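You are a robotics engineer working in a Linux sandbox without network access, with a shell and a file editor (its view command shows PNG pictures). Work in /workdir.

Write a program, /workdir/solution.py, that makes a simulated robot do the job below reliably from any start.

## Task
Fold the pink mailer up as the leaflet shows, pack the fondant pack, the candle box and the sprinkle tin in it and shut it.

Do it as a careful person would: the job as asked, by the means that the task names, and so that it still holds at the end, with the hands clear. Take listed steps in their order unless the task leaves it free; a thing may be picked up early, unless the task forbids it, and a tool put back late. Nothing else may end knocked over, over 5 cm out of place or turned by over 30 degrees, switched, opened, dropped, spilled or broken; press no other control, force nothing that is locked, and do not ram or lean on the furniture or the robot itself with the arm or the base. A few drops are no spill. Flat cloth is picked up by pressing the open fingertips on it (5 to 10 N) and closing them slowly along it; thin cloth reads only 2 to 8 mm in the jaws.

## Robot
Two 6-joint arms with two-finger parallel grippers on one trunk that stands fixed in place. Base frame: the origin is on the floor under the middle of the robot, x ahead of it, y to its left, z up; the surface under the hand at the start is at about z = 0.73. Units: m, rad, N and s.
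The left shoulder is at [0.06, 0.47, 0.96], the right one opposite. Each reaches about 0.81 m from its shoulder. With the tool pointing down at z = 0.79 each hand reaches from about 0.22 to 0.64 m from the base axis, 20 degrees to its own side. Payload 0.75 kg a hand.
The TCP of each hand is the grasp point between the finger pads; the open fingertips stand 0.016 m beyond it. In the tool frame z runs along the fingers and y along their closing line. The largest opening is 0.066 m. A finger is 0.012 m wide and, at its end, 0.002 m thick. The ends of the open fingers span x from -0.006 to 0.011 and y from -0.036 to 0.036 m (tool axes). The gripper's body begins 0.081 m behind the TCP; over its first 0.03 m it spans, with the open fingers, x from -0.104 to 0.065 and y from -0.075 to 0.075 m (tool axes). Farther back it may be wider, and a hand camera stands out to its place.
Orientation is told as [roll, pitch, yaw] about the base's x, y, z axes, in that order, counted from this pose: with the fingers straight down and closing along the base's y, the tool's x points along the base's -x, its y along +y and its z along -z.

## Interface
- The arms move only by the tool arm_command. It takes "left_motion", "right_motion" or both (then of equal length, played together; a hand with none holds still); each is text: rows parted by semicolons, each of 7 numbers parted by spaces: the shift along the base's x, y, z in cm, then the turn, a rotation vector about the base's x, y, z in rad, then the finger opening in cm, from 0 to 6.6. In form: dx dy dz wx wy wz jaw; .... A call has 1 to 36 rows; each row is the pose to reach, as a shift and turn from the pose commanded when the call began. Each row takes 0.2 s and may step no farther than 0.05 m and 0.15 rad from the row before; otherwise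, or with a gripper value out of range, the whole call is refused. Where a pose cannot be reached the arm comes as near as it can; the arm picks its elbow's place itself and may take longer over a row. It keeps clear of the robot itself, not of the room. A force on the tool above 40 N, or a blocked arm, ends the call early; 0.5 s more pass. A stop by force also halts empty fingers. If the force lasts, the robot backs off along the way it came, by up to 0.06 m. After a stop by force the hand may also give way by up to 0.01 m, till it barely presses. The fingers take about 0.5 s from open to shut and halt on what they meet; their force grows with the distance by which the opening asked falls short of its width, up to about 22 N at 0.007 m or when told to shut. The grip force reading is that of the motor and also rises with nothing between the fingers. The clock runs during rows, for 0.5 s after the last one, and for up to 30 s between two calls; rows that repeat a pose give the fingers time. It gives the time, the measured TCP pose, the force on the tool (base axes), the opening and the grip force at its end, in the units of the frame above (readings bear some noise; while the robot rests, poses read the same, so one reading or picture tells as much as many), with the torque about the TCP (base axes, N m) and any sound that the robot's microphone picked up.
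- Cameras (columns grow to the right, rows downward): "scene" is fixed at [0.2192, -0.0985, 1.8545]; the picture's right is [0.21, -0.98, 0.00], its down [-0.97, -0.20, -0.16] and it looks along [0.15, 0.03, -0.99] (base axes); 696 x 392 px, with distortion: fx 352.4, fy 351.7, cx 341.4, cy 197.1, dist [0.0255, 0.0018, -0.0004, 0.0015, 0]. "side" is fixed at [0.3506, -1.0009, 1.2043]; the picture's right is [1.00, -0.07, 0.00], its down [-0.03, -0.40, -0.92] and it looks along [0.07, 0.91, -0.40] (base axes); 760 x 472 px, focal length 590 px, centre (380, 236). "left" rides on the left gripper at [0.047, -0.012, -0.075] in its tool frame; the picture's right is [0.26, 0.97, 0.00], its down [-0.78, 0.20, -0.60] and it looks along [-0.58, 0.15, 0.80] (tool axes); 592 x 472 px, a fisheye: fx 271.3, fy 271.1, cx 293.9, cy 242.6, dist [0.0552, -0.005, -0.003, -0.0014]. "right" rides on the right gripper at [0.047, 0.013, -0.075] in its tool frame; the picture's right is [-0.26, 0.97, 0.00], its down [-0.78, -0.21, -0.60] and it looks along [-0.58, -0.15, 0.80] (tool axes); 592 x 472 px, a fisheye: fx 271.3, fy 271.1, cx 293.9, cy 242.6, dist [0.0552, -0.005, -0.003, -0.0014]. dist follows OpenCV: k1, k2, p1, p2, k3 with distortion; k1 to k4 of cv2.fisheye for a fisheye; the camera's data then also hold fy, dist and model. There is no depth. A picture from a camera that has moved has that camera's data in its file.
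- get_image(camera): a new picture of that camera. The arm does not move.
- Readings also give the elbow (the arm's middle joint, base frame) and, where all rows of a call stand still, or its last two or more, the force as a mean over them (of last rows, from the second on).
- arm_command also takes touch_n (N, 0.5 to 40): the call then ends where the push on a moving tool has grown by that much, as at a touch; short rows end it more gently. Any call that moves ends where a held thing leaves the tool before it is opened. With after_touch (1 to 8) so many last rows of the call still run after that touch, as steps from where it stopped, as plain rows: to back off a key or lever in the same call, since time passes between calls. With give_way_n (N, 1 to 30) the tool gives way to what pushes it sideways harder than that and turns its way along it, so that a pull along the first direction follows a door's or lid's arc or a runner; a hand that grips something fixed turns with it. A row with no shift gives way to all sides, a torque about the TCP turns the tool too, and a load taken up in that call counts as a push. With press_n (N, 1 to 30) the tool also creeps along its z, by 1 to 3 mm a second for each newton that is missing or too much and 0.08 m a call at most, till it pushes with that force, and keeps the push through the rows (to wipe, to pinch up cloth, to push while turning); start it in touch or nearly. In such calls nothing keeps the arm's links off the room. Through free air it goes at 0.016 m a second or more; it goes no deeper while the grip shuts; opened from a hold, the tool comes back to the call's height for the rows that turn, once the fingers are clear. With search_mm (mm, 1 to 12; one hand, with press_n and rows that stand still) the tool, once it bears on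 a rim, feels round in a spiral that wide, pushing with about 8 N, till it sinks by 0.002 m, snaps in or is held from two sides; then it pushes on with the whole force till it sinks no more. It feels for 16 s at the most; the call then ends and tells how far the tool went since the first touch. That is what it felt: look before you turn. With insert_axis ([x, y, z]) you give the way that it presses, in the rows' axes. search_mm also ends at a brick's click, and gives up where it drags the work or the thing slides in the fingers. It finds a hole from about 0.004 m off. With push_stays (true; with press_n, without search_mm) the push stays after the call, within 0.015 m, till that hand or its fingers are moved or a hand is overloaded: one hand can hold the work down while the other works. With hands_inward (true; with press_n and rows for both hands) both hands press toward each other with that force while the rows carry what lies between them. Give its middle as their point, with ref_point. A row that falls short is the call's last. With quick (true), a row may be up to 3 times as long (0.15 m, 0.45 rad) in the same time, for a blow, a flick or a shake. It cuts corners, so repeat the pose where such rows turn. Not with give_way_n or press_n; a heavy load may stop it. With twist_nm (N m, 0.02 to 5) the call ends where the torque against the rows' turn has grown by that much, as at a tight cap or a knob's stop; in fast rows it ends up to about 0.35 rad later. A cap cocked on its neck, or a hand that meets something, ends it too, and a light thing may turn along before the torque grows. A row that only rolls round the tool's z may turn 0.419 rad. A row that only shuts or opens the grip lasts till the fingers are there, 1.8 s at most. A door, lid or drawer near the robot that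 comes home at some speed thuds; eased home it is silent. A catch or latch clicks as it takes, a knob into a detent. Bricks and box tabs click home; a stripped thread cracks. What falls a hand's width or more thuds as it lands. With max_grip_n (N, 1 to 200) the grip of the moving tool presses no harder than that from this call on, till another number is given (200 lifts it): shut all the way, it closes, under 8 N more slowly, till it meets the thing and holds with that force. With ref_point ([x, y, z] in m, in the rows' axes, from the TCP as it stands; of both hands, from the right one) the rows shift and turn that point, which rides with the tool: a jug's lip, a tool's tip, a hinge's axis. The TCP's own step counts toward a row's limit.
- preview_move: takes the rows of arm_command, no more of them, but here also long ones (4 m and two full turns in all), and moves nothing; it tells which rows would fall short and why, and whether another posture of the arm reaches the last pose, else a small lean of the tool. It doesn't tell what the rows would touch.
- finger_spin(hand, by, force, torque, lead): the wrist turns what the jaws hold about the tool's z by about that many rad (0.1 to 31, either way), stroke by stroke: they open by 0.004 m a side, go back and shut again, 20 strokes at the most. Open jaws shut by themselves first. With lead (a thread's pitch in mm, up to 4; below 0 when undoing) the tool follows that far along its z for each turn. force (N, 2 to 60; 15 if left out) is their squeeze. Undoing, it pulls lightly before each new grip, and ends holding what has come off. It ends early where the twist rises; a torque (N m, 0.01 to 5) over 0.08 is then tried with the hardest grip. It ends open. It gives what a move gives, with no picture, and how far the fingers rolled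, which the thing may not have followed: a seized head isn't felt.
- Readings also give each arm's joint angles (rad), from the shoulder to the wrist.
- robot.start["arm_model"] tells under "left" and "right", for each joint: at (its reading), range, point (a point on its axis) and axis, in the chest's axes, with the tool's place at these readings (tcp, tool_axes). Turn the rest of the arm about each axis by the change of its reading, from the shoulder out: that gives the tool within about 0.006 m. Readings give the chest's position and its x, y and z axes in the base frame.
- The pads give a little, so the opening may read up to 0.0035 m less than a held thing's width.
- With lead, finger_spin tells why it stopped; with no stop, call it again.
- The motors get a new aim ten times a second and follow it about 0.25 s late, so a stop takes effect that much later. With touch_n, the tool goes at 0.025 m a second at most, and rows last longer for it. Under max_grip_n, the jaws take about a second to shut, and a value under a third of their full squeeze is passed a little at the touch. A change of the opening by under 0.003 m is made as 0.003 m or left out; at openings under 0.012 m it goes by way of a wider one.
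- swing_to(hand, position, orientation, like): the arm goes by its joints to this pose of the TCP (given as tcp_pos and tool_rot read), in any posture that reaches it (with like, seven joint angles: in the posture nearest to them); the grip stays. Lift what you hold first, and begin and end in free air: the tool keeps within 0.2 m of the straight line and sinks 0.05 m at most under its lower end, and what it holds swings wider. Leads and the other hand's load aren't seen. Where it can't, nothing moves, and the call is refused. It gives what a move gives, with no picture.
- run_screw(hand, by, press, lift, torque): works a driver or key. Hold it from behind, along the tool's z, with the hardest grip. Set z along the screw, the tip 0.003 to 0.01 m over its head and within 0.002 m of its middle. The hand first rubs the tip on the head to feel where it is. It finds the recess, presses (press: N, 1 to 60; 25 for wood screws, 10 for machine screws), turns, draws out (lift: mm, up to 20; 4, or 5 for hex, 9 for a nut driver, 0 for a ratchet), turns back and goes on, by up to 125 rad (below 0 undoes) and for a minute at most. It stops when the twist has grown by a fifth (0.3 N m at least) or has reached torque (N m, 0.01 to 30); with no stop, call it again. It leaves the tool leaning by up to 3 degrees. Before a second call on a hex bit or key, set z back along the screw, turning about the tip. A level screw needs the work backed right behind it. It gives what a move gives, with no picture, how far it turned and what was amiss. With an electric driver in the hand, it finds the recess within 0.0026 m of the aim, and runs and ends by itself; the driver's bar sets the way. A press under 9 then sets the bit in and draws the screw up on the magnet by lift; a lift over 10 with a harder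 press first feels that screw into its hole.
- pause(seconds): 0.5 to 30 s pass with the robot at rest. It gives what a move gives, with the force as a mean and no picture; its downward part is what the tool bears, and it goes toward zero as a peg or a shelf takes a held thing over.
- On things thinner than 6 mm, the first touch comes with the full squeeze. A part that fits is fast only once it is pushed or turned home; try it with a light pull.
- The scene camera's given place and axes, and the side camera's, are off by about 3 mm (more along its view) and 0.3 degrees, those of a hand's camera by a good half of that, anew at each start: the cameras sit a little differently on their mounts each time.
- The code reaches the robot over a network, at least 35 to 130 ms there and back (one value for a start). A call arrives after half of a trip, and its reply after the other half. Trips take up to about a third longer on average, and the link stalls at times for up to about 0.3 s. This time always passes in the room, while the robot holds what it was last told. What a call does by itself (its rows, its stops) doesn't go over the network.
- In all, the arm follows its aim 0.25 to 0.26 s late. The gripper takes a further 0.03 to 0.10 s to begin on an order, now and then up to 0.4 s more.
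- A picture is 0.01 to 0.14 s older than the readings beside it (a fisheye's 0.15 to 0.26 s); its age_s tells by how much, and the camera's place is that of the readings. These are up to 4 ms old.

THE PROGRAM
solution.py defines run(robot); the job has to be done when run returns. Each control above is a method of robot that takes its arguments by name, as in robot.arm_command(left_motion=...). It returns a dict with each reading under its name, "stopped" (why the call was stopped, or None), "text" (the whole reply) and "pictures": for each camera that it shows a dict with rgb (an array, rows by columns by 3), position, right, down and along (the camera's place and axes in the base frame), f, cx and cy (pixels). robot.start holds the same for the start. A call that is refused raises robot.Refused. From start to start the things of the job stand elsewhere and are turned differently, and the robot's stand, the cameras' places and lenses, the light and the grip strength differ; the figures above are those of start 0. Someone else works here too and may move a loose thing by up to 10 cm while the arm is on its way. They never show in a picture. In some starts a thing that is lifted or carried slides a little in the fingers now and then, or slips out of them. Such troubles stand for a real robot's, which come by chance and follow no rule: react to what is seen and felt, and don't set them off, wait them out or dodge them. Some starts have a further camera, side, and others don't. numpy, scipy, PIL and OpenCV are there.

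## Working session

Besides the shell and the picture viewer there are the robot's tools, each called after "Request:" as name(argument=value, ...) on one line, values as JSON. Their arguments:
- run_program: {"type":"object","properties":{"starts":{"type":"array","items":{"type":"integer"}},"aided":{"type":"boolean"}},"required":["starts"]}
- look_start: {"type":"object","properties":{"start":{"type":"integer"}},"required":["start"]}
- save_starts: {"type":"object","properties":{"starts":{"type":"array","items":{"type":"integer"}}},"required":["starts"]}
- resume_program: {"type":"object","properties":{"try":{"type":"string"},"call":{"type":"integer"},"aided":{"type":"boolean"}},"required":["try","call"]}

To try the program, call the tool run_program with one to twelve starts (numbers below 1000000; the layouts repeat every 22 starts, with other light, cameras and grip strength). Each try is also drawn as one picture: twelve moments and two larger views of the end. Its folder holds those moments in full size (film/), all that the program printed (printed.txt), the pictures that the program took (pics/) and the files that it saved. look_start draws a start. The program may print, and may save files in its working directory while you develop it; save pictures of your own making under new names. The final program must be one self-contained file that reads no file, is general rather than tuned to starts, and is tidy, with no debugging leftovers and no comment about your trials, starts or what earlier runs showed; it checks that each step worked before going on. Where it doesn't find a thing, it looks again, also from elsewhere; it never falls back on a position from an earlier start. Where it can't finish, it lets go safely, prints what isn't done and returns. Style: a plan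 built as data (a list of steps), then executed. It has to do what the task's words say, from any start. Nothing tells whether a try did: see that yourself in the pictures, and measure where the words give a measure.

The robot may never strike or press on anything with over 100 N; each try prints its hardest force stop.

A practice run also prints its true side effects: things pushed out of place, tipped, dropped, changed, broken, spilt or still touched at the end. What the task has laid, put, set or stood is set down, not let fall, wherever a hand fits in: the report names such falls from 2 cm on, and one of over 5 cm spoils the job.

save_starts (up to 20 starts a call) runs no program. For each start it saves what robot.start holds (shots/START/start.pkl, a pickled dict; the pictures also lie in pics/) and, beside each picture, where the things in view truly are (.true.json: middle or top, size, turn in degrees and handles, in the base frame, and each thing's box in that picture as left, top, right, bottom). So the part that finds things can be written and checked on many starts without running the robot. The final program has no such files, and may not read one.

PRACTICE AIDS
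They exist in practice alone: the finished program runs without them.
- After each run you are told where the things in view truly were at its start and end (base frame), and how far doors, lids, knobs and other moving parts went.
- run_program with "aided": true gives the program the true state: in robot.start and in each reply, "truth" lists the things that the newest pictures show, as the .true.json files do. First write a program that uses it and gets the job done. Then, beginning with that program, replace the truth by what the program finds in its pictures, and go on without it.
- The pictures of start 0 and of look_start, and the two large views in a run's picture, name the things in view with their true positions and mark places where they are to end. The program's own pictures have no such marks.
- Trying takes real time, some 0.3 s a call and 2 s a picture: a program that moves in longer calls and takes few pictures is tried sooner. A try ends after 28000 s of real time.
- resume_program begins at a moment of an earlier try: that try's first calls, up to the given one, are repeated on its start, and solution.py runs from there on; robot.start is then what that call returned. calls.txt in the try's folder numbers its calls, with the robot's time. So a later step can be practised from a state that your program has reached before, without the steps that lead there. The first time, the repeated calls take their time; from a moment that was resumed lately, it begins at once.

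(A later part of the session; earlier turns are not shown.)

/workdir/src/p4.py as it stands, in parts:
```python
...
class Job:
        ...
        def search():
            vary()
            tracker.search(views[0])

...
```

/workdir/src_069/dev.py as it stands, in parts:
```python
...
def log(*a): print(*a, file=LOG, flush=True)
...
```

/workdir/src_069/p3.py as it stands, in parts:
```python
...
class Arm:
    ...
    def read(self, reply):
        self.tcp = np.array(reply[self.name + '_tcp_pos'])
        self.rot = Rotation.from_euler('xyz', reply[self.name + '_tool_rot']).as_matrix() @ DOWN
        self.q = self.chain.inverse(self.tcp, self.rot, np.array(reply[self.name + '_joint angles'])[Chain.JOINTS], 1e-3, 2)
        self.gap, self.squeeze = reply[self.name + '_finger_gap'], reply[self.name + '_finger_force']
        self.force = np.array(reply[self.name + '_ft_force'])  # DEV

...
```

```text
truly, parts that move: pink mailer left outer wall turns from 90 (shut) to 0 (open) degrees: -0 at the start, -0.3 to 90.4 on the way, 89.7 at the end; pink mailer left back ear turns from 90 (shut) to 0 (open) degrees: 0 at the start, -4.5 to 151.4 on the way, 89.5 at the end; pink mailer back wall turns from 90 (shut) to 0 (open) degrees: -0 at the start, -0 to 137.7 on the way, 91 at the end; pink mailer left wall top turns from 90 (shut) to 0 (open) degrees: 0 at the start, -0.2 to 98.1 on the way, 94.8 at the end; pink mailer left front ear turns from 90 (shut) to 0 (open) degrees: -0 at the start, -11.5 to 164.2 on the way, 89.8 at the end; pink mailer front wall turns from 90 (shut) to 0 (open) degrees: 0 at the start, 0 to 141.9 on the way, 89.3 at the end; pink mailer left inner wall turns from 90 (shut) to 0 (open) degrees: 0 at the start, 0 to 110.6 on the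 way, 85.2 at the end; pink mailer left lid wing turns from 90 (shut) to 0 (open) degrees: 0 at the start, -34.6 to 157.5 on the way, 93.4 at the end
lift the front wall: the card is not bent far enough
shut the lid: the fingers do not come to rest on the left wall

start 163: the program ran to its end; ended at 1324 s after 616 calls; force stops 0; side effects: none; picture: runs/076_start163/film.png
truly, at the start (base frame, m): pink mailer middle [0.438, -0.268, 0.731], turned -119.0 degrees; fondant pack middle [0.464, 0.159, 0.746], turned -160.0 degrees; pink mailer inside top [0.442, -0.27, 0.733], turned -119.0 degrees; candle box middle [0.503, 0.078, 0.746], turned -151.0 degrees; sprinkle tin middle [0.426, 0.24, 0.746], turned -155.0 degrees; pink mailer front wall middle [0.355, -0.222, 0.731], turned to 0.0 degrees (shut 90.0, open 0.0); pink mailer right front ear middle [0.299, -0.324, 0.731], turned to -0.0 degrees (shut 90.0, open 0.0); pink mailer left front ear middle [0.412, -0.121, 0.731], turned to -0.0 degrees (shut 90.0, open 0.0); pink mailer right outer wall middle [0.375, -0.382, 0.731], turned to -0.0 degrees (shut 90.0, open 0.0); pink mailer left outer wall middle [0.501, -0.154, 0.731], turned to -0.0 degrees (shut 90.0, open 0.0); pink mailer right wall top middle [0.355, -0.416, 0.731], turned to 0.0 degrees (shut 90.0, open 0.0); pink mailer back wall middle [0.522, -0.315, 0.731], turned to -0.0 degrees (shut 90.0, open 0.0); pink mailer left wall top middle [0.521, -0.12, 0.731], turned to 0.0 degrees (shut 90.0, open 0.0); goods board middle [0.464, 0.159, 0.734], turned -155.0 degrees; pink mailer right back ear middle [0.464, -0.416, 0.731], turned to 0.0 degrees (shut 90.0, open 0.0); pink mailer right inner wall middle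 [0.336, -0.451, 0.731], turned to 0.0 degrees (shut 90.0, open 0.0)
truly, at the end (base frame, m): pink mailer right wall top middle [0.32, -0.268, 0.804], turned to 93.9 degrees (shut 90.0, open 0.0); pink mailer right outer wall middle [0.32, -0.271, 0.768], turned to 89.6 degrees (shut 90.0, open 0.0); goods board middle [0.465, 0.159, 0.734], turned -155.0 degrees; pink mailer right inner wall middle [0.321, -0.264, 0.768], turned to 85.5 degrees (shut 90.0, open 0.0); pink mailer right lid wing middle [0.323, -0.256, 0.775], turned to 97.9 degrees (shut 90.0, open 0.0); pink mailer left wall top middle [0.341, -0.089, 0.805], turned to 81.5 degrees (shut 90.0, open 0.0); pink mailer lid middle [0.331, -0.178, 0.802], turned to 91.1 degrees (shut 90.0, open 0.0); pink mailer left outer wall middle [0.341, -0.085, 0.768], turned to 89.7 degrees (shut 90.0, open 0.0); pink mailer left inner wall middle [0.34, -0.092, 0.77], turned to 97.8 degrees (shut 90.0, open 0.0); pink mailer left lid wing middle [0.341, -0.098, 0.775], turned to 92.6 degrees (shut 90.0, open 0.0); pink mailer tuck flap middle [0.274, -0.172, 0.767], turned to 88.6 degrees (shut 90.0, open 0.0); pink mailer front wall middle [0.271, -0.172, 0.768], turned to 89.3 degrees (shut 90.0, open 0.0); pink mailer back wall middle [0.388, -0.185, 0.768], turned to 91.0 degrees (shut 90.0, open 0.0)
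truly, parts that move: pink mailer front wall turns from 90 (shut) to 0 (open) degrees: 0 at the start, 0 to 143.3 on the way, 89.3 at the end; pink mailer right front ear turns from 90 (shut) to 0 (open) degrees: -0 at the start, -14.5 to 156.5 on the way, 89.5 at the end; pink mailer left front ear turns from 90 (shut) to 0 (open) degrees: -0 at the start, -14.5 to 164.6 on the way, 90 at the end; pink mailer right outer wall turns from 90 (shut) to 0 (open) degrees: -0 at the start, -0.1 to 90.4 on the way, 89.6 at the end; pink mailer left outer wall turns from 90 (shut) to 0 (open) degrees: -0 at the start, -0.6 to 90.4 on the way, 89.7 at the end; pink mailer right wall top turns from 90 (shut) to 0 (open) degrees: 0 at the start, 0 to 95.1 on the way, 93.9 at the end; pink mailer back wall turns from 90 (shut) to 0 (open) degrees: -0 at the start, -0 to 137.4 on the way, 91 at the end; pink mailer left wall top turns from 90 (shut) to 0 (open) degrees: 0 at the start, -0.3 to 96.1 on the way, 81.5 at the end
lift the front wall: the card is not bent far enough

start 165: the program ran to its end; ended at 1359 s after 646 calls; force stops 0; side effects: none; picture: runs/076_start165/film.png
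truly, at the start (base frame, m): pink mailer middle [0.4, -0.264, 0.731], turned -132.0 degrees; fondant pack middle [0.331, 0.174, 0.746], turned 109.0 degrees; pink mailer inside top [0.403, -0.266, 0.733], turned -132.0 degrees; candle box middle [0.249, 0.137, 0.746], turned 118.0 degrees; sprinkle tin middle [0.413, 0.21, 0.746], turned 114.0 degrees; pink mailer front wall middle [0.329, -0.201, 0.731], turned to 0.0 degrees (shut 90.0, open 0.0); goods board middle [0.331, 0.174, 0.734], turned 114.0 degrees; pink mailer right front ear middle [0.252, -0.288, 0.731], turned to -0.0 degrees (shut 90.0, open 0.0); pink mailer left front ear middle [0.407, -0.114, 0.731], turned to -0.0 degrees (shut 90.0, open 0.0); pink mailer right outer wall middle [0.314, -0.361, 0.731], turned to -0.0 degrees (shut 90.0, open 0.0); pink mailer left outer wall middle [0.486, -0.166, 0.731], turned to -0.0 degrees (shut 90.0, open 0.0); pink mailer back wall middle [0.472, -0.327, 0.731], turned to -0.0 degrees (shut 90.0, open 0.0); pink mailer right wall top middle [0.287, -0.391, 0.731], turned to 0.0 degrees (shut 90.0, open 0.0); pink mailer right back ear middle [0.393, -0.413, 0.731], turned to 0.0 degrees (shut 90.0, open 0.0); pink mailer left wall top middle [0.513, -0.137, 0.731], turned to 0.0 degrees (shut 90.0, open 0.0); pink mailer left back ear middle [0.548, -0.239, 0.731], turned to 0.0 degrees (shut 90.0, open 0.0)
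truly, at the end (base frame, m): pink mailer middle [0.331, -0.161, 0.731], turned -96.0 degrees; goods board middle [0.333, 0.172, 0.734], turned 114.0 degrees; pink mailer right wall top middle [0.322, -0.251, 0.804], turned to 94.7 degrees (shut 90.0, open 0.0); pink mailer right outer wall middle [0.322, -0.254, 0.768], turned to 89.7 degrees (shut 90.0, open 0.0); pink mailer right inner wall middle [0.322, -0.247, 0.768], turned to 84.7 degrees (shut 90.0, open 0.0); pink mailer right lid wing middle [0.325, -0.24, 0.775], turned to 96.2 degrees (shut 90.0, open 0.0); pink mailer left wall top middle [0.341, -0.072, 0.804], turned to 93.9 degrees (shut 90.0, open 0.0); pink mailer left outer wall middle [0.341, -0.068, 0.768], turned to 89.7 degrees (shut 90.0, open 0.0); pink mailer left inner wall middle [0.34, -0.075, 0.768], turned to 85.5 degrees (shut 90.0, open 0.0); pink mailer left lid wing middle [0.341, -0.081, 0.775], turned to 93.6 degrees (shut 90.0, open 0.0); pink mailer lid middle [0.332, -0.161, 0.802], turned to 91.1 degrees (shut 90.0, open 0.0); pink mailer tuck flap middle [0.275, -0.155, 0.767], turned to 88.5 degrees (shut 90.0, open 0.0); pink mailer front wall middle [0.272, -0.155, 0.768], turned to 89.3 degrees (shut 90.0, open 0.0); pink mailer back wall middle [0.389, -0.167, 0.768], turned to 91.0 degrees (shut 90.0, open 0.0)
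truly, parts that move: pink mailer front wall turns from 90 (shut) to 0 (open) degrees: 0 at the start, 0 to 143.3 on the way, 89.3 at the end; pink mailer right front ear turns from 90 (shut) to 0 (open) degrees: -0 at the start, -14.4 to 160.2 on the way, 89.5 at the end; pink mailer left front ear turns from 90 (shut) to 0 (open) degrees: -0 at the start, -14.4 to 164 on the way, 90 at the end; pink mailer right outer wall turns from 90 (shut) to 0 (open) degrees: -0 at the start, -0 to 90.4 on the way, 89.7 at the end; pink mailer left outer wall turns from 90 (shut) to 0 (open) degrees: -0 at the start, -1 to 90.3 on the way, 89.7 at the end; pink mailer back wall turns from 90 (shut) to 0 (open) degrees: -0 at the start, -0 to 137.9 on the way, 91 at the end; pink mailer right wall top turns from 90 (shut) to 0 (open) degrees: 0 at the start, -1.1 to 95.1 on the way, 94.7 at the end; pink mailer right back ear turns from 90 (shut) to 0 (open) degrees: 0 at the start, -1 to 155.4 on the way, 89.5 at the end
lift the front wall: the card is not bent far enough

start 167: the program ran to its end; ended at 1384 s after 634 calls; force stops 0; side effects: none; picture: runs/076_start167/film.png
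truly, at the start (base frame, m): pink mailer middle [0.347, -0.303, 0.731], turned -79.0 degrees; fondant pack middle [0.486, 0.041, 0.746], turned -162.0 degrees; pink mailer inside top [0.351, -0.302, 0.733], turned -79.0 degrees; candle box middle [0.521, -0.042, 0.746], turned -153.0 degrees; sprinkle tin middle [0.451, 0.124, 0.746], turned -157.0 degrees; pink mailer back wall middle [0.441, -0.284, 0.731], turned to -0.0 degrees (shut 90.0, open 0.0); pink mailer right back ear middle [0.462, -0.398, 0.731], turned to 0.0 degrees (shut 90.0, open 0.0); pink mailer right outer wall middle [0.373, -0.43, 0.731], turned to -0.0 degrees (shut 90.0, open 0.0); pink mailer front wall middle [0.254, -0.322, 0.731], turned to 0.0 degrees (shut 90.0, open 0.0); pink mailer left back ear middle [0.416, -0.17, 0.731], turned to 0.0 degrees (shut 90.0, open 0.0); pink mailer left outer wall middle [0.321, -0.175, 0.731], turned to -0.0 degrees (shut 90.0, open 0.0); pink mailer lid middle [0.533, -0.265, 0.731], turned to -0.0 degrees (shut 90.0, open 0.0); goods board middle [0.486, 0.041, 0.734], turned -157.0 degrees; pink mailer right wall top middle [0.38, -0.469, 0.731], turned to 0.0 degrees (shut 90.0, open 0.0); pink mailer right front ear middle [0.278, -0.436, 0.731], turned to -0.0 degrees (shut 90.0, open 0.0); pink mailer left inner wall middle [0.305, -0.098, 0.731], turned to 0.0 degrees (shut 90.0, open 0.0)
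truly, at the end (base frame, m): pink mailer right wall top middle [0.323, -0.26, 0.804], turned to 94.4 degrees (shut 90.0, open 0.0); pink mailer right outer wall middle [0.323, -0.263, 0.768], turned to 89.7 degrees (shut 90.0, open 0.0); pink mailer right inner wall middle [0.324, -0.256, 0.768], turned to 85.0 degrees (shut 90.0, open 0.0); pink mailer right lid wing middle [0.326, -0.251, 0.775], turned to 92.2 degrees (shut 90.0, open 0.0); pink mailer left wall top middle [0.342, -0.08, 0.804], turned to 93.4 degrees (shut 90.0, open 0.0); goods board middle [0.487, 0.041, 0.734], turned -157.0 degrees; pink mailer left outer wall middle [0.343, -0.077, 0.768], turned to 89.7 degrees (shut 90.0, open 0.0); pink mailer lid middle [0.333, -0.17, 0.802], turned to 91.1 degrees (shut 90.0, open 0.0); pink mailer left inner wall middle [0.342, -0.084, 0.768], turned to 86.0 degrees (shut 90.0, open 0.0); pink mailer left lid wing middle [0.343, -0.089, 0.775], turned to 92.1 degrees (shut 90.0, open 0.0); pink mailer tuck flap middle [0.277, -0.164, 0.767], turned to 88.6 degrees (shut 90.0, open 0.0); pink mailer front wall middle [0.274, -0.164, 0.768], turned to 89.3 degrees (shut 90.0, open 0.0); pink mailer back wall middle [0.391, -0.176, 0.768], turned to 91.0 degrees (shut 90.0, open 0.0)
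truly, parts that move: pink mailer back wall turns from 90 (shut) to 0 (open) degrees: -0 at the start, -0 to 137.6 on the way, 91 at the end; pink mailer right back ear turns from 90 (shut) to 0 (open) degrees: 0 at the start, -1 to 155.8 on the way, 89.6 at the end; pink mailer right outer wall turns from 90 (shut) to 0 (open) degrees: -0 at the start, -0 to 90.4 on the way, 89.7 at the end; pink mailer front wall turns from 90 (shut) to 0 (open) degrees: 0 at the start, 0 to 142.1 on the way, 89.3 at the end; pink mailer left back ear turns from 90 (shut) to 0 (open) degrees: 0 at the start, -4.4 to 149.4 on the way, 89.5 at the end; pink mailer left outer wall turns from 90 (shut) to 0 (open) degrees: -0 at the start, -0.3 to 90.4 on the way, 89.7 at the end; pink mailer lid turns from 90 (shut) to 0 (open) degrees: -0 at the start, -6.9 to 91.3 on the way, 91.1 at the end; pink mailer right wall top turns from 90 (shut) to 0 (open) degrees: 0 at the start, -0.1 to 95.1 on the way, 94.4 at the end
lift the front wall: the card is not bent far enough

start 168: the program ran to its end; ended at 1451 s after 675 calls; force stops 1, the hardest at 40 N; side effects: none; picture: runs/076_start168/film.png
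truly, at the start (base frame, m): pink mailer middle [0.28, -0.275, 0.731], turned -84.0 degrees; fondant pack middle [0.364, 0.151, 0.746], turned -134.0 degrees; pink mailer inside top [0.284, -0.275, 0.733], turned -84.0 degrees; candle box middle [0.434, 0.095, 0.746], turned -125.0 degrees; sprinkle tin middle [0.293, 0.207, 0.746], turned -129.0 degrees; goods board middle [0.364, 0.151, 0.734], turned -129.0 degrees; pink mailer left inner wall middle [0.258, -0.067, 0.731], turned to 0.0 degrees (shut 90.0, open 0.0); pink mailer back wall middle [0.376, -0.265, 0.731], turned to -0.0 degrees (shut 90.0, open 0.0); pink mailer right back ear middle [0.387, -0.381, 0.731], turned to 0.0 degrees (shut 90.0, open 0.0); pink mailer right lid wing middle [0.48, -0.364, 0.731], turned to 0.0 degrees (shut 90.0, open 0.0); pink mailer lid middle [0.469, -0.255, 0.731], turned to -0.0 degrees (shut 90.0, open 0.0); pink mailer left wall top middle [0.262, -0.106, 0.731], turned to 0.0 degrees (shut 90.0, open 0.0); pink mailer right outer wall middle [0.294, -0.405, 0.731], turned to -0.0 degrees (shut 90.0, open 0.0); pink mailer tuck flap middle [0.558, -0.245, 0.731], turned to -0.0 degrees (shut 90.0, open 0.0); pink mailer left back ear middle [0.362, -0.149, 0.731], turned to 0.0 degrees (shut 90.0, open 0.0); pink mailer left lid wing middle [0.457, -0.146, 0.731], turned to 0.0 degrees (shut 90.0, open 0.0)
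truly, at the end (base frame, m): pink mailer middle [0.33, -0.171, 0.732], turned -97.0 degrees; goods board middle [0.365, 0.15, 0.734], turned -129.0 degrees; pink mailer right wall top middle [0.32, -0.261, 0.804], turned to 94.0 degrees (shut 90.0, open 0.0); pink mailer right outer wall middle [0.32, -0.264, 0.768], turned to 89.6 degrees (shut 90.0, open 0.0); pink mailer right inner wall middle [0.321, -0.257, 0.768], turned to 85.4 degrees (shut 90.0, open 0.0); pink mailer right lid wing middle [0.323, -0.251, 0.775], turned to 95.5 degrees (shut 90.0, open 0.0); pink mailer left wall top middle [0.341, -0.082, 0.804], turned to 94.8 degrees (shut 90.0, open 0.0); pink mailer left outer wall middle [0.341, -0.079, 0.768], turned to 89.7 degrees (shut 90.0, open 0.0); pink mailer left inner wall middle [0.34, -0.085, 0.768], turned to 85.2 degrees (shut 90.0, open 0.0); pink mailer lid middle [0.331, -0.172, 0.802], turned to 91.1 degrees (shut 90.0, open 0.0); pink mailer left lid wing middle [0.341, -0.092, 0.775], turned to 93.1 degrees (shut 90.0, open 0.0); pink mailer tuck flap middle [0.274, -0.165, 0.767], turned to 88.5 degrees (shut 90.0, open 0.0); pink mailer front wall middle [0.271, -0.165, 0.768], turned to 89.3 degrees (shut 90.0, open 0.0); pink mailer back wall middle [0.388, -0.178, 0.768], turned to 91.0 degrees (shut 90.0, open 0.0)
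truly, parts that move: pink mailer left inner wall turns from 90 (shut) to 0 (open) degrees: 0 at the start, 0 to 107.3 on the way, 85.2 at the end; pink mailer back wall turns from 90 (shut) to 0 (open) degrees: -0 at the start, -0 to 137.4 on the way, 91 at the end; pink mailer right back ear turns from 90 (shut) to 0 (open) degrees: 0 at the start, -1.1 to 154.6 on the way, 89.5 at the end; pink mailer right lid wing turns from 90 (shut) to 0 (open) degrees: 0 at the start, -1.5 to 160.9 on the way, 95.5 at the end; pink mailer lid turns from 90 (shut) to 0 (open) degrees: -0 at the start, -7.3 to 91.3 on the way, 91.1 at the end; pink mailer left wall top turns from 90 (shut) to 0 (open) degrees: 0 at the start, -0.4 to 98.2 on the way, 94.8 at the end; pink mailer right outer wall turns from 90 (shut) to 0 (open) degrees: -0 at the start, -0 to 90.4 on the way, 89.6 at the end; pink mailer tuck flap turns from 90 (shut) to 0 (open) degrees: -0 at the start, -0 to 137.7 on the way, 88.5 at the end
lift the front wall: the card is not bent far enough
pack the candle box: the left arm stopped short (stopped in row 6 (left hand): the held thing left the tool; the commanded pose is now the measured one)
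pack the candle box: the left arm stopped short (stopped in row 4 (left hand): the held thing left the tool; the commanded pose is now the measured one)

start 169: the program ran to its end; ended at 1360 s after 620 calls; force stops 0; side effects: none; picture: runs/076_start169/film.png
truly, at the start (base frame, m): pink mailer middle [0.419, -0.211, 0.731], turned -110.0 degrees; fondant pack middle [0.554, 0.167, 0.746], turned 11.0 degrees; pink mailer inside top [0.423, -0.212, 0.733], turned -110.0 degrees; candle box middle [0.529, 0.254, 0.746], turned 20.0 degrees; sprinkle tin middle [0.579, 0.08, 0.746], turned 16.0 degrees; pink mailer front wall middle [0.329, -0.179, 0.731], turned to 0.0 degrees (shut 90.0, open 0.0); pink mailer left front ear middle [0.369, -0.07, 0.731], turned to -0.0 degrees (shut 90.0, open 0.0); goods board middle [0.554, 0.167, 0.734], turned 16.0 degrees; pink mailer left outer wall middle [0.462, -0.088, 0.731], turned to -0.0 degrees (shut 90.0, open 0.0); pink mailer right front ear middle [0.291, -0.289, 0.731], turned to -0.0 degrees (shut 90.0, open 0.0); pink mailer left inner wall middle [0.489, -0.014, 0.731], turned to 0.0 degrees (shut 90.0, open 0.0); pink mailer left wall top middle [0.476, -0.051, 0.731], turned to 0.0 degrees (shut 90.0, open 0.0); pink mailer right outer wall middle [0.375, -0.333, 0.731], turned to -0.0 degrees (shut 90.0, open 0.0); pink mailer back wall middle [0.509, -0.243, 0.731], turned to -0.0 degrees (shut 90.0, open 0.0); pink mailer left back ear middle [0.547, -0.133, 0.731], turned to 0.0 degrees (shut 90.0, open 0.0); pink mailer right wall top middle [0.362, -0.371, 0.731], turned to 0.0 degrees (shut 90.0, open 0.0)
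truly, at the end (base frame, m): pink mailer right wall top middle [0.323, -0.267, 0.804], turned to 94.4 degrees (shut 90.0, open 0.0); pink mailer right outer wall middle [0.323, -0.271, 0.768], turned to 89.7 degrees (shut 90.0, open 0.0); pink mailer right inner wall middle [0.323, -0.264, 0.768], turned to 85.0 degrees (shut 90.0, open 0.0); pink mailer right lid wing middle [0.326, -0.257, 0.775], turned to 95.0 degrees (shut 90.0, open 0.0); pink mailer left wall top middle [0.346, -0.089, 0.804], turned to 93.3 degrees (shut 90.0, open 0.0); goods board middle [0.556, 0.167, 0.734], turned 16.0 degrees; pink mailer lid middle [0.335, -0.178, 0.802], turned to 91.1 degrees (shut 90.0, open 0.0); pink mailer left outer wall middle [0.346, -0.085, 0.768], turned to 89.7 degrees (shut 90.0, open 0.0); pink mailer left inner wall middle [0.345, -0.092, 0.768], turned to 86.1 degrees (shut 90.0, open 0.0); pink mailer left lid wing middle [0.346, -0.098, 0.775], turned to 92.9 degrees (shut 90.0, open 0.0); pink mailer tuck flap middle [0.278, -0.171, 0.767], turned to 88.6 degrees (shut 90.0, open 0.0); pink mailer front wall middle [0.276, -0.17, 0.768], turned to 89.3 degrees (shut 90.0, open 0.0); pink mailer back wall middle [0.392, -0.185, 0.768], turned to 91.0 degrees (shut 90.0, open 0.0)
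truly, parts that move: pink mailer front wall turns from 90 (shut) to 0 (open) degrees: 0 at the start, 0 to 142 on the way, 89.3 at the end; pink mailer left front ear turns from 90 (shut) to 0 (open) degrees: -0 at the start, -11.7 to 164 on the way, 90 at the end; pink mailer left outer wall turns from 90 (shut) to 0 (open) degrees: -0 at the start, -0.4 to 90.5 on the way, 89.7 at the end; pink mailer right front ear turns from 90 (shut) to 0 (open) degrees: -0 at the start, -11.7 to 158.5 on the way, 89.5 at the end; pink mailer left inner wall turns from 90 (shut) to 0 (open) degrees: 0 at the start, 0 to 111.2 on the way, 86.1 at the end; pink mailer left wall top turns from 90 (shut) to 0 (open) degrees: 0 at the start, -0.3 to 98.2 on the way, 93.3 at the end; pink mailer right outer wall turns from 90 (shut) to 0 (open) degrees: -0 at the start, -0 to 90.4 on the way, 89.7 at the end; pink mailer back wall turns from 90 (shut) to 0 (open) degrees: -0 at the start, -0 to 139.5 on the way, 91 at the end
lift the front wall: the card is not bent far enough

start 170: the program ran to its end; ended at 1432 s after 657 calls; force stops 0; side effects: none; picture: runs/076_start170/film.png
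truly, at the start (base frame, m): pink mailer middle [0.35, -0.341, 0.731], turned -96.0 degrees; fondant pack middle [0.426, 0.08, 0.746], turned -63.0 degrees; pink mailer inside top [0.354, -0.342, 0.733], turned -96.0 degrees; candle box middle [0.503, 0.128, 0.746], turned -54.0 degrees; sprinkle tin middle [0.35, 0.033, 0.746], turned -58.0 degrees; goods board middle [0.426, 0.08, 0.734], turned -58.0 degrees; pink mailer left inner wall middle [0.372, -0.134, 0.731], turned to 0.0 degrees (shut 90.0, open 0.0); pink mailer back wall middle [0.445, -0.352, 0.731], turned to -0.0 degrees (shut 90.0, open 0.0); pink mailer left wall top middle [0.368, -0.173, 0.731], turned to 0.0 degrees (shut 90.0, open 0.0); pink mailer right back ear middle [0.431, -0.467, 0.731], turned to 0.0 degrees (shut 90.0, open 0.0); pink mailer right outer wall middle [0.336, -0.471, 0.731], turned to -0.0 degrees (shut 90.0, open 0.0); pink mailer front wall middle [0.255, -0.331, 0.731], turned to 0.0 degrees (shut 90.0, open 0.0); pink mailer left back ear middle [0.456, -0.236, 0.731], turned to 0.0 degrees (shut 90.0, open 0.0); pink mailer right wall top middle [0.331, -0.51, 0.731], turned to 0.0 degrees (shut 90.0, open 0.0); pink mailer left outer wall middle [0.364, -0.212, 0.731], turned to -0.0 degrees (shut 90.0, open 0.0); pink mailer lid middle [0.538, -0.362, 0.731], turned to -0.0 degrees (shut 90.0, open 0.0)
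truly, at the end (base frame, m): pink mailer right wall top middle [0.324, -0.262, 0.804], turned to 94.3 degrees (shut 90.0, open 0.0); goods board middle [0.428, 0.083, 0.734], turned -59.0 degrees; pink mailer right outer wall middle [0.324, -0.266, 0.768], turned to 89.7 degrees (shut 90.0, open 0.0); pink mailer right inner wall middle [0.325, -0.259, 0.768], turned to 85.1 degrees (shut 90.0, open 0.0); pink mailer right lid wing middle [0.327, -0.252, 0.775], turned to 95.3 degrees (shut 90.0, open 0.0); pink mailer left wall top middle [0.346, -0.083, 0.805], turned to 80.6 degrees (shut 90.0, open 0.0); pink mailer left outer wall middle [0.346, -0.08, 0.768], turned to 89.7 degrees (shut 90.0, open 0.0); pink mailer left inner wall middle [0.346, -0.087, 0.77], turned to 98.8 degrees (shut 90.0, open 0.0); pink mailer left lid wing middle [0.346, -0.092, 0.775], turned to 91.2 degrees (shut 90.0, open 0.0); pink mailer lid middle [0.335, -0.173, 0.802], turned to 91.1 degrees (shut 90.0, open 0.0); pink mailer tuck flap middle [0.279, -0.166, 0.767], turned to 88.6 degrees (shut 90.0, open 0.0); pink mailer front wall middle [0.276, -0.166, 0.768], turned to 89.3 degrees (shut 90.0, open 0.0); pink mailer back wall middle [0.393, -0.18, 0.768], turned to 91.0 degrees (shut 90.0, open 0.0)
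truly, parts that move: pink mailer left inner wall turns from 90 (shut) to 0 (open) degrees: 0 at the start, 0 to 109.8 on the way, 98.8 at the end; pink mailer back wall turns from 90 (shut) to 0 (open) degrees: -0 at the start, -0 to 136.2 on the way, 91 at the end; pink mailer left wall top turns from 90 (shut) to 0 (open) degrees: 0 at the start, -0.3 to 98.2 on the way, 80.6 at the end; pink mailer right back ear turns from 90 (shut) to 0 (open) degrees: 0 at the start, -1.2 to 158.3 on the way, 89.6 at the end; pink mailer right outer wall turns from 90 (shut) to 0 (open) degrees: -0 at the start, -0.1 to 90.5 on the way, 89.7 at the end; pink mailer front wall turns from 90 (shut) to 0 (open) degrees: 0 at the start, 0 to 143.8 on the way, 89.3 at the end; pink mailer left back ear turns from 90 (shut) to 0 (open) degrees: 0 at the start, -2.4 to 150 on the way, 90 at the end; pink mailer right wall top turns from 90 (shut) to 0 (open) degrees: 0 at the start, 0 to 95.8 on the way, 94.3 at the end
lift the front wall: the card is not bent far enough
pack the sprinkle tin: the sprinkle tin has been moved

start 171: the program ran to its end; ended at 1330 s after 616 calls; force stops 0; side effects: none; picture: runs/076_start171/film.png
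truly, at the start (base frame, m): pink mailer middle [0.359, -0.189, 0.731], turned -104.0 degrees; fondant pack middle [0.496, 0.236, 0.746], turned 124.0 degrees; pink mailer inside top [0.362, -0.19, 0.733], turned -104.0 degrees; candle box middle [0.426, 0.179, 0.746], turned 133.0 degrees; sprinkle tin middle [0.565, 0.293, 0.746], turned 129.0 degrees; pink mailer left front ear middle [0.295, -0.054, 0.731], turned to -0.0 degrees (shut 90.0, open 0.0); pink mailer front wall middle [0.266, -0.166, 0.731], turned to 0.0 degrees (shut 90.0, open 0.0); pink mailer left outer wall middle [0.39, -0.063, 0.731], turned to -0.0 degrees (shut 90.0, open 0.0); pink mailer left wall top middle [0.399, -0.024, 0.731], turned to 0.0 degrees (shut 90.0, open 0.0); pink mailer left inner wall middle [0.409, 0.014, 0.731], turned to 0.0 degrees (shut 90.0, open 0.0); pink mailer left back ear middle [0.478, -0.099, 0.731], turned to 0.0 degrees (shut 90.0, open 0.0); goods board middle [0.496, 0.236, 0.734], turned 129.0 degrees; pink mailer right front ear middle [0.239, -0.28, 0.731], turned to -0.0 degrees (shut 90.0, open 0.0); pink mailer back wall middle [0.451, -0.212, 0.731], turned to -0.0 degrees (shut 90.0, open 0.0); pink mailer right outer wall middle [0.327, -0.315, 0.731], turned to -0.0 degrees (shut 90.0, open 0.0); pink mailer right wall top middle [0.318, -0.354, 0.731], turned to 0.0 degrees (shut 90.0, open 0.0)
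truly, at the end (base frame, m): pink mailer middle [0.32, -0.17, 0.731], turned -98.0 degrees; pink mailer right wall top middle [0.308, -0.259, 0.804], turned to 93.8 degrees (shut 90.0, open 0.0); pink mailer right outer wall middle [0.307, -0.262, 0.768], turned to 89.6 degrees (shut 90.0, open 0.0); pink mailer right inner wall middle [0.308, -0.255, 0.768], turned to 85.6 degrees (shut 90.0, open 0.0); pink mailer right lid wing middle [0.311, -0.249, 0.775], turned to 95.3 degrees (shut 90.0, open 0.0); goods board middle [0.497, 0.236, 0.734], turned 129.0 degrees; pink mailer left wall top middle [0.333, -0.08, 0.804], turned to 94.0 degrees (shut 90.0, open 0.0); pink mailer left outer wall middle [0.333, -0.077, 0.768], turned to 89.6 degrees (shut 90.0, open 0.0); pink mailer left inner wall middle [0.332, -0.084, 0.768], turned to 85.4 degrees (shut 90.0, open 0.0); pink mailer left lid wing middle [0.333, -0.088, 0.775], turned to 89.2 degrees (shut 90.0, open 0.0); pink mailer lid middle [0.321, -0.17, 0.802], turned to 91.1 degrees (shut 90.0, open 0.0); pink mailer tuck flap middle [0.264, -0.162, 0.767], turned to 88.6 degrees (shut 90.0, open 0.0); pink mailer front wall middle [0.261, -0.161, 0.768], turned to 89.3 degrees (shut 90.0, open 0.0); pink mailer back wall middle [0.378, -0.178, 0.768], turned to 91.0 degrees (shut 90.0, open 0.0)
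truly, parts that move: pink mailer left front ear turns from 90 (shut) to 0 (open) degrees: -0 at the start, -15.6 to 165.6 on the way, 89.5 at the end; pink mailer front wall turns from 90 (shut) to 0 (open) degrees: 0 at the start, 0 to 143.7 on the way, 89.3 at the end; pink mailer left outer wall turns from 90 (shut) to 0 (open) degrees: -0 at the start, -0.2 to 90.4 on the way, 89.6 at the end; pink mailer left wall top turns from 90 (shut) to 0 (open) degrees: 0 at the start, -0.3 to 98.2 on the way, 94 at the end; pink mailer left inner wall turns from 90 (shut) to 0 (open) degrees: 0 at the start, 0 to 110.8 on the way, 85.4 at the end; pink mailer left back ear turns from 90 (shut) to 0 (open) degrees: 0 at the start, -2.5 to 149.8 on the way, 89.5 at the end; pink mailer right front ear turns from 90 (shut) to 0 (open) degrees: -0 at the start, -15.6 to 160.5 on the way, 89.5 at the end; pink mailer back wall turns from 90 (shut) to 0 (open) degrees: -0 at the start, -0 to 136.3 on the way, 91 at the end
lift the front wall: the card is not bent far enough

start 172: the program ran to its end; ended at 1345 s after 646 calls; force stops 0; side effects: none; picture: runs/076_start172/film.png
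truly, at the start (base frame, m): pink mailer middle [0.309, -0.138, 0.731], turned -59.0 degrees; fondant pack middle [0.425, 0.257, 0.746], turned -151.0 degrees; pink mailer inside top [0.313, -0.136, 0.733], turned -59.0 degrees; candle box middle [0.476, 0.183, 0.746], turned -142.0 degrees; sprinkle tin middle [0.374, 0.331, 0.746], turned -146.0 degrees; pink mailer back wall middle [0.391, -0.089, 0.731], turned to -0.0 degrees (shut 90.0, open 0.0); goods board middle [0.425, 0.257, 0.734], turned -146.0 degrees; pink mailer left back ear middle [0.331, 0.01, 0.731], turned to 0.0 degrees (shut 90.0, open 0.0); pink mailer left outer wall middle [0.243, -0.026, 0.731], turned to -0.0 degrees (shut 90.0, open 0.0); pink mailer lid middle [0.472, -0.041, 0.731], turned to -0.0 degrees (shut 90.0, open 0.0); pink mailer right back ear middle [0.45, -0.189, 0.731], turned to 0.0 degrees (shut 90.0, open 0.0); pink mailer left lid wing middle [0.416, 0.053, 0.731], turned to 0.0 degrees (shut 90.0, open 0.0); pink mailer left wall top middle [0.222, 0.008, 0.731], turned to 0.0 degrees (shut 90.0, open 0.0); pink mailer front wall middle [0.228, -0.187, 0.731], turned to 0.0 degrees (shut 90.0, open 0.0); pink mailer right outer wall middle [0.376, -0.249, 0.731], turned to -0.0 degrees (shut 90.0, open 0.0); pink mailer left front ear middle [0.169, -0.086, 0.731], turned to -0.0 degrees (shut 90.0, open 0.0)
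truly, at the end (base frame, m): pink mailer middle [0.339, -0.174, 0.731], turned -98.0 degrees; goods board middle [0.425, 0.257, 0.734], turned -146.0 degrees; pink mailer right wall top middle [0.327, -0.263, 0.804], turned to 93.2 degrees (shut 90.0, open 0.0); pink mailer right outer wall middle [0.327, -0.266, 0.768], turned to 89.6 degrees (shut 90.0, open 0.0); pink mailer right inner wall middle [0.328, -0.259, 0.768], turned to 86.2 degrees (shut 90.0, open 0.0); pink mailer right lid wing middle [0.33, -0.251, 0.775], turned to 98.0 degrees (shut 90.0, open 0.0); pink mailer left wall top middle [0.351, -0.084, 0.805], turned to 81.3 degrees (shut 90.0, open 0.0); pink mailer lid middle [0.339, -0.174, 0.802], turned to 91.1 degrees (shut 90.0, open 0.0); pink mailer left outer wall middle [0.351, -0.081, 0.768], turned to 89.7 degrees (shut 90.0, open 0.0); pink mailer left inner wall middle [0.351, -0.088, 0.77], turned to 98.0 degrees (shut 90.0, open 0.0); pink mailer left lid wing middle [0.351, -0.094, 0.775], turned to 93.2 degrees (shut 90.0, open 0.0); pink mailer tuck flap middle [0.283, -0.166, 0.767], turned to 88.6 degrees (shut 90.0, open 0.0); pink mailer front wall middle [0.28, -0.166, 0.768], turned to 89.3 degrees (shut 90.0, open 0.0); pink mailer back wall middle [0.397, -0.181, 0.768], turned to 91.0 degrees (shut 90.0, open 0.0)
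truly, parts that move: pink mailer back wall turns from 90 (shut) to 0 (open) degrees: -0 at the start, -0 to 138.1 on the way, 91 at the end; pink mailer left back ear turns from 90 (shut) to 0 (open) degrees: 0 at the start, -5 to 151 on the way, 90.1 at the end; pink mailer left outer wall turns from 90 (shut) to 0 (open) degrees: -0 at the start, -0.2 to 90.4 on the way, 89.7 at the end; pink mailer lid turns from 90 (shut) to 0 (open) degrees: -0 at the start, -7.2 to 91.3 on the way, 91.1 at the end; pink mailer right back ear turns from 90 (shut) to 0 (open) degrees: 0 at the start, -0.9 to 154.8 on the way, 90 at the end; pink mailer left lid wing turns from 90 (shut) to 0 (open) degrees: 0 at the start, -27.7 to 157.1 on the way, 93.2 at the end; pink mailer left wall top turns from 90 (shut) to 0 (open) degrees: 0 at the start, -0.3 to 98.2 on the way, 81.3 at the end; pink mailer front wall turns from 90 (shut) to 0 (open) degrees: 0 at the start, 0 to 143.4 on the way, 89.3 at the end
lift the back wall: the card is not bent far enough
lift the front wall: the card is not bent far enough

start 173: the program ran to its end; ended at 1361 s after 632 calls; force stops 0; side effects: none; picture: runs/076_start173/film.png
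truly, at the start (base frame, m): pink mailer middle [0.329, -0.326, 0.731], turned -100.0 degrees; fondant pack middle [0.432, 0.081, 0.746], turned -130.0 degrees; pink mailer inside top [0.332, -0.327, 0.733], turned -100.0 degrees; candle box middle [0.506, 0.03, 0.746], turned -121.0 degrees; sprinkle tin middle [0.358, 0.132, 0.746], turned -125.0 degrees; goods board middle [0.432, 0.081, 0.734], turned -125.0 degrees; pink mailer back wall middle [0.423, -0.343, 0.731], turned to -0.0 degrees (shut 90.0, open 0.0); pink mailer left back ear middle [0.441, -0.228, 0.731], turned to 0.0 degrees (shut 90.0, open 0.0); pink mailer left inner wall middle [0.364, -0.12, 0.731], turned to 0.0 degrees (shut 90.0, open 0.0); pink mailer left outer wall middle [0.351, -0.198, 0.731], turned to -0.0 degrees (shut 90.0, open 0.0); pink mailer lid middle [0.515, -0.359, 0.731], turned to -0.0 degrees (shut 90.0, open 0.0); pink mailer left wall top middle [0.358, -0.159, 0.731], turned to 0.0 degrees (shut 90.0, open 0.0); pink mailer left lid wing middle [0.534, -0.251, 0.731], turned to 0.0 degrees (shut 90.0, open 0.0); pink mailer right back ear middle [0.401, -0.457, 0.731], turned to 0.0 degrees (shut 90.0, open 0.0); pink mailer front wall middle [0.235, -0.31, 0.731], turned to 0.0 degrees (shut 90.0, open 0.0); pink mailer left front ear middle [0.256, -0.195, 0.731], turned to -0.0 degrees (shut 90.0, open 0.0)
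truly, at the end (base frame, m): pink mailer middle [0.329, -0.179, 0.731], turned -98.0 degrees; pink mailer right wall top middle [0.317, -0.268, 0.804], turned to 94.3 degrees (shut 90.0, open 0.0); pink mailer right outer wall middle [0.317, -0.271, 0.768], turned to 89.7 degrees (shut 90.0, open 0.0); goods board middle [0.432, 0.082, 0.734], turned -124.0 degrees; pink mailer right inner wall middle [0.318, -0.264, 0.768], turned to 85.2 degrees (shut 90.0, open 0.0); pink mailer right lid wing middle [0.32, -0.257, 0.775], turned to 96.1 degrees (shut 90.0, open 0.0); pink mailer left wall top middle [0.341, -0.089, 0.805], turned to 80.6 degrees (shut 90.0, open 0.0); pink mailer lid middle [0.329, -0.179, 0.802], turned to 91.1 degrees (shut 90.0, open 0.0); pink mailer left outer wall middle [0.341, -0.086, 0.768], turned to 89.7 degrees (shut 90.0, open 0.0); pink mailer left inner wall middle [0.34, -0.093, 0.77], turned to 98.8 degrees (shut 90.0, open 0.0); pink mailer tuck flap middle [0.273, -0.171, 0.767], turned to 88.6 degrees (shut 90.0, open 0.0); pink mailer front wall middle [0.27, -0.171, 0.768], turned to 89.3 degrees (shut 90.0, open 0.0); pink mailer back wall middle [0.387, -0.186, 0.768], turned to 91.0 degrees (shut 90.0, open 0.0)
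truly, parts that move: pink mailer back wall turns from 90 (shut) to 0 (open) degrees: -0 at the start, -0 to 137.9 on the way, 91 at the end; pink mailer left back ear turns from 90 (shut) to 0 (open) degrees: 0 at the start, -4.8 to 150.9 on the way, 90.1 at the end; pink mailer left inner wall turns from 90 (shut) to 0 (open) degrees: 0 at the start, 0 to 109.8 on the way, 98.8 at the end; pink mailer left outer wall turns from 90 (shut) to 0 (open) degrees: -0 at the start, -0.4 to 90.4 on the way, 89.7 at the end; pink mailer lid turns from 90 (shut) to 0 (open) degrees: -0 at the start, -7.3 to 91.3 on the way, 91.1 at the end; pink mailer left wall top turns from 90 (shut) to 0 (open) degrees: 0 at the start, -0.3 to 98.3 on the way, 80.6 at the end; pink mailer left lid wing turns from 90 (shut) to 0 (open) degrees: 0 at the start, -32.1 to 155.2 on the way, 92.1 at the end; pink mailer right back ear turns from 90 (shut) to 0 (open) degrees: 0 at the start, -1 to 159.2 on the way, 89.5 at the end
lift the front wall: the card is not bent far enough
```

```bash
cd /workdir; cp -r src src_076; grep -h "FAILED\|FORCE\|force" runs/076_*/log.txt | grep -v "bent far enough" | cut -c1-200; echo; awk '/pack the candle/,/fold the tuck/' runs/076_start168/log.txt | cut -c1-170; echo; awk '/24 shut/,0' runs/076_start161/log.txt | cut -c1-170; for d in runs/076_*; do awk '/13 ease/,/14 lift/' $d/log.txt | grep "TRUE" | tr '\n' ' ' | sed 's/   */ /g' | cut -c1-150; echo; done
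```

```text
   FAILED@433 the left arm stopped short (stopped in row 4 (left hand): the held thing left the tool; the commanded pose is now the measured one) ['pack:1559', 'pick:1500']
   FAILED@602 the fingers do not come to rest on the left wall []
   FAILED@465 the left arm stopped short (stopped in row 6 (left hand): the held thing left the tool; the commanded pose is now the measured one) ['pack:1561', 'travel:886', 'travel:781']
   FAILED@504 the left arm stopped short (stopped in row 4 (left hand): the held thing left the tool; the commanded pose is now the measured one) ['pack:1559', 'pick:1500']
   TEXT 645 stopped in row 5 (right hand): the force on the tool passed its limit at 40 N (the readings are from after the stop); the commanded pose is now the measured one
   FAILED@507 the sprinkle tin has been moved ['pack:1559', 'pick:1488']
   FORCE 128 [array([-6., 19., 31.]), array([ 5., -1.,  1.])]

== s452 t=941 19 pack the candle box
   sight cand s [-0.6 -3.5  2. ]
   sight cand l [ 0.9 -0.5  1. ]
   sight cand l [ 0.6 -0.4  1. ]
   TEXT 465 stopped in row 6 (left hand): the held thing left the tool; the commanded pose is now the measured one
   FAILED@465 the left arm stopped short (stopped in row 6 (left hand): the held thing left the tool; the commanded pose is now the measured one) ['pack:1561', 'travel:88
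   TRUE cand [445.  43. 746.] yaw -109 tilt 0
== s482 t=1023 19 pack the candle box
   carry [ 335. -110.  280.]
   TRUE (0.339 -0.106 -79) fond IN[ 14. -33.  11.] yaw 0 tilt 0
   sight cand s [-0.5 -1.5  2. ]
   sight cand l [0.3 1.3 0. ]
   sight cand l [-0.   1.4  0. ]
   TEXT 504 stopped in row 4 (left hand): the held thing left the tool; the commanded pose is now the measured one
   FAILED@504 the left arm stopped short (stopped in row 4 (left hand): the held thing left the tool; the commanded pose is now the measured one) ['pack:1559', 'pick:1500
== s521 t=1126 19 pack the candle box
   sight cand s [-0.4 -0.9  3. ]
   sight cand l [-0.2  3.1  0. ]
   sight cand l [-0.8  3.2  0. ]
   TRUE@probe cand IN[ 9. 26. 12.] yaw 0 tilt 0
== s542 t=1164 20 pack the sprinkle tin
   sight spri s [  0.2  -3.3 -51. ]
   sight spri l [  2.5   2.3 -51. ]
   sight spri l [  1.7   1.1 -51. ]
   TRUE@probe spri [298. 207. 747.] yaw -128 tilt 0
   TRUE@probe spri IN[17. -6. 29.] yaw -45 tilt 0
== s564 t=1203 21 fold the tuck flap

== s576 t=1243 24 shut the lid
   FAILED@602 the fingers do not come to rest on the left wall []
   TRUE (0.331 -0.170 -6) cand IN[ 7. 30. 11.] yaw 0 tilt 0 fond IN[ 12. -33.  11.] yaw 8 tilt 0 spri IN[19. -4. 28.] yaw 43 tilt 0
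== s618 t=1338 24 shut the lid
   TRUE@probe lid=44 tuck=115
   TRUE@probe lid=64
   TRUE@wait lid=91 tuck=88
   TRUE@wait back=91
   measure@644   lid 92/91
== s645 t=1380 25 see that it stays shut
   measure@654   lid 89/91
undone []
== s665 t=1450 end
 TRUE@wait back=85 lid=-7 lw=-33 TRUE lid=-1 lw=-16 

 TRUE@wait back=85 lid=-7 lw=-30 TRUE lid=-2 lw=-15 

 TRUE@wait back=86 lid=-7 lw=-35 TRUE lid=-2 lw=-17 

 TRUE@wait back=85 lid=-7 lw=-33 TRUE lid=-2 lw=-16 

 TRUE@wait back=85 lid=-7 lw=-32 TRUE lid=-2 lw=-16 

 TRUE@wait back=85 lid=-7 lw=-30 TRUE lid=-2 lw=-15 

 TRUE@wait back=85 lid=-7 lw=-30 TRUE lid=-1 lw=-15 

 TRUE@wait back=86 lid=-7 lw=-31 TRUE lid=-2 lw=-15 

 TRUE@wait back=85 lid=-7 lw=-31 TRUE lid=-2 lw=-15 

 TRUE@wait back=85 lid=-7 lw=-31 TRUE lid=-1 lw=-15 

 TRUE@wait back=85 lid=-7 lw=-28 TRUE lid=-1 lw=-13 

 TRUE@wait back=85 lid=-7 lw=-32 TRUE lid=-2 lw=-16 
```

View /workdir/runs/076_start168/film.png

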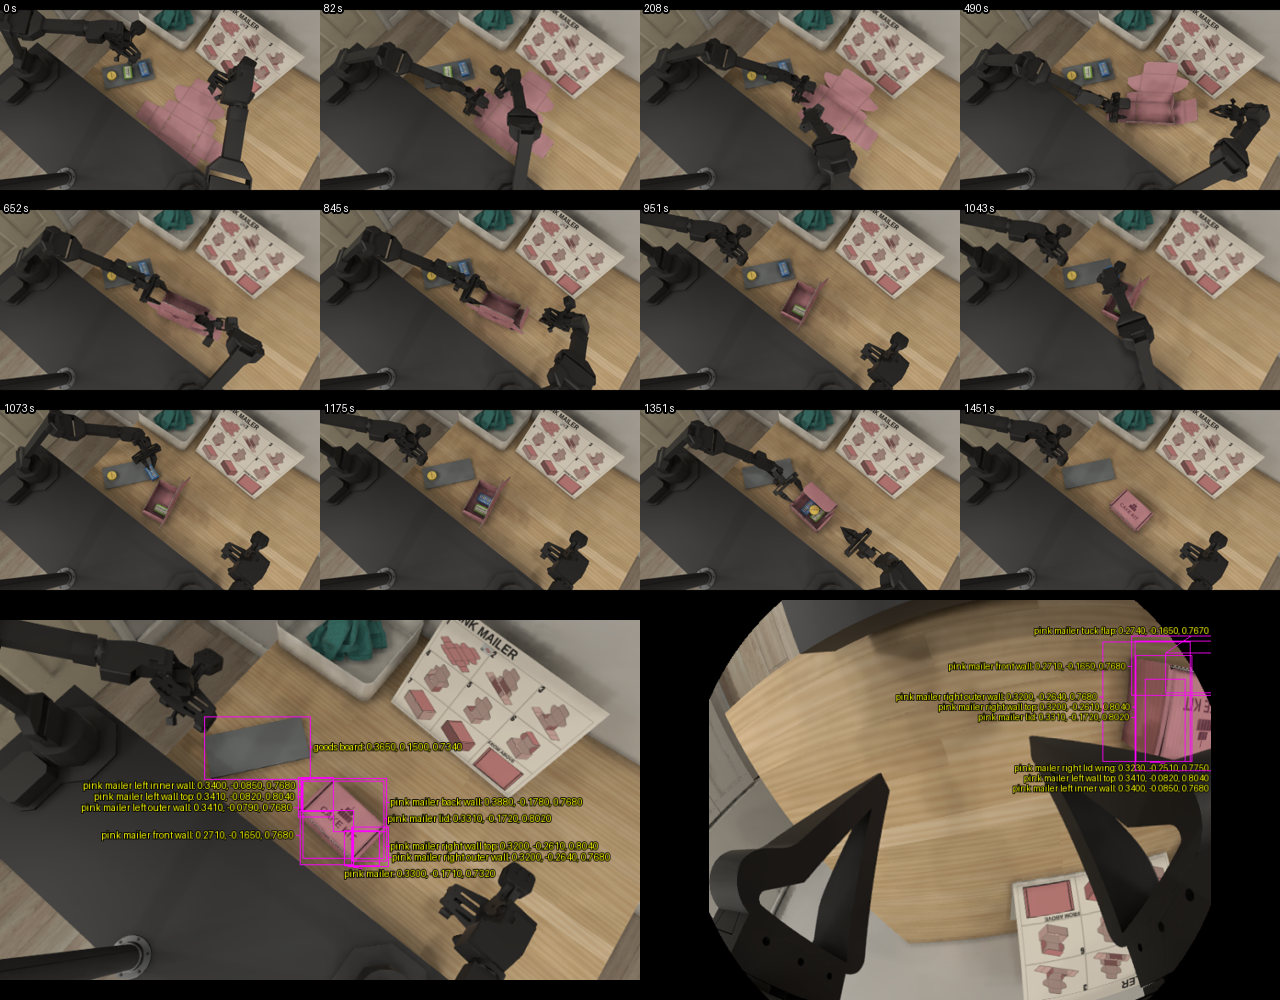

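```bash
cd /workdir; export OMP_NUM_THREADS=1; python3 - <<'E'
import pickle,glob,re,numpy as np
for d in sorted(glob.glob('runs/076_*')+glob.glob('runs/069_*')):
    calls={}
    for l in open(d+'/calls.txt'):
        p=l.split()
        if p and p[0].isdigit(): calls[int(p[0])]=l
    tr=pickle.load(open(d+'/trace.pkl','rb')); o=[]
    for i,t in enumerate(tr):
        if '4.5' in calls.get(t['n'],'') and 'max_grip' in calls.get(t['n'],''):
            h='left' if 'left_motion' in calls[t['n']] else 'right'
            o.append(h[0]+' '+'>'.join('%.0f/%.1f'%(1000*u[h]['gap'],u[h]['grip']) for u in tr[i:i+3]))
    print(d[-3:],' | '.join(o))
E
sed -n '643,648p' runs/076_start168/calls.txt | cut -c1-160; awk '/24 shut/,0' runs/076_start168/log.txt | cut -c1-120
```

```text
132 
133 
136 
137 
138 
139 
140 
142 
144 
145 
152 
153 
156 
157 
161 
163 
165 
167 
168 
169 
170 
171 
172 
173 
643 1384.3 s get_image
644 1387.7 s arm_command
645 1389.2 s arm_command
646 1389.9 s swing_to
647 1391.9 s arm_command
648 1398.5 s pause
== s628 t=1351 24 shut the lid
   TRUE@probe (0.330 -0.171 -6) lid=43 tuck=115 cand IN[ 7. 27. 11.] yaw 0 tilt 0 spri IN[16. -5. 28.] yaw -45 tilt 0
   TRUE@probe lid=63 lw=100
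   TEXT 645 stopped in row 5 (right hand): the force on the tool passed its limit at 40 N (the readings are from after t
   TRUE@wait lid=91 tuck=88 lw=93
   measure@655   lid 89/91
== s656 t=1406 25 see that it stays shut
   measure@665   lid 89/91
undone []
== s675 t=1451 end
```

```bash
cd /workdir; export OMP_NUM_THREADS=1; python3 - <<'E'
import pickle,glob,re,numpy as np
for d in sorted(glob.glob('runs/076_*')+glob.glob('runs/069_*')):
    tr=pickle.load(open(d+'/trace.pkl','rb')); o=[]
    L=open(d+'/log.txt').read(); a=int(re.search(r'== s(\d+) t=\d+ \d+ pack the fond',L)[1]); b=int(re.search(r'== s(\d+) t=\d+ \d+ fold the tuck',L)[1])
    for i,t in enumerate(tr):
        for h in ('left','right'):
            if a<t['n']<b and tr[i-1][h]['gap']>.06 and .035<t[h]['gap']<.056 and t[h]['grip']>1.5:
                o.append(h[0]+' '+'>'.join('%.0f/%.1f'%(1000*u[h]['gap'],u[h]['grip']) for u in tr[i:i+3]))
    print(d[-3:],' | '.join(o))
tr=pickle.load(open('runs/076_start168/trace.pkl','rb'))
for t in tr:
    if 641<t['n']<650: print(t['n'],t['right']['force'],t['right']['push'].round(1))
E
```

```text
132 l 46/5.5>46/5.6>46/5.4 | l 44/5.5>44/5.8>44/6.3 | l 49/5.9>49/5.5>49/6.5
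133 l 46/5.5>46/5.6>46/5.6 | l 44/6.0>44/6.6>44/6.3 | l 49/3.6>49/3.5>49/4.7
136 l 46/3.9>46/3.6>46/4.0 | l 44/6.5>44/5.8>44/6.1 | l 50/5.2>50/5.4>50/5.5
137 l 48/4.6>48/4.4>48/5.0 | l 47/3.9>47/3.4>47/2.9 | l 49/5.8>49/5.9>49/6.0
138 l 46/2.4>46/3.6>46/3.5 | r 45/3.9>45/4.0>45/4.2 | l 49/6.5>49/7.1>49/6.6Traceback (most recent call last):
  File "<stdin>", line 4, in <module>
TypeError: 'NoneType' object is not subscriptable
```

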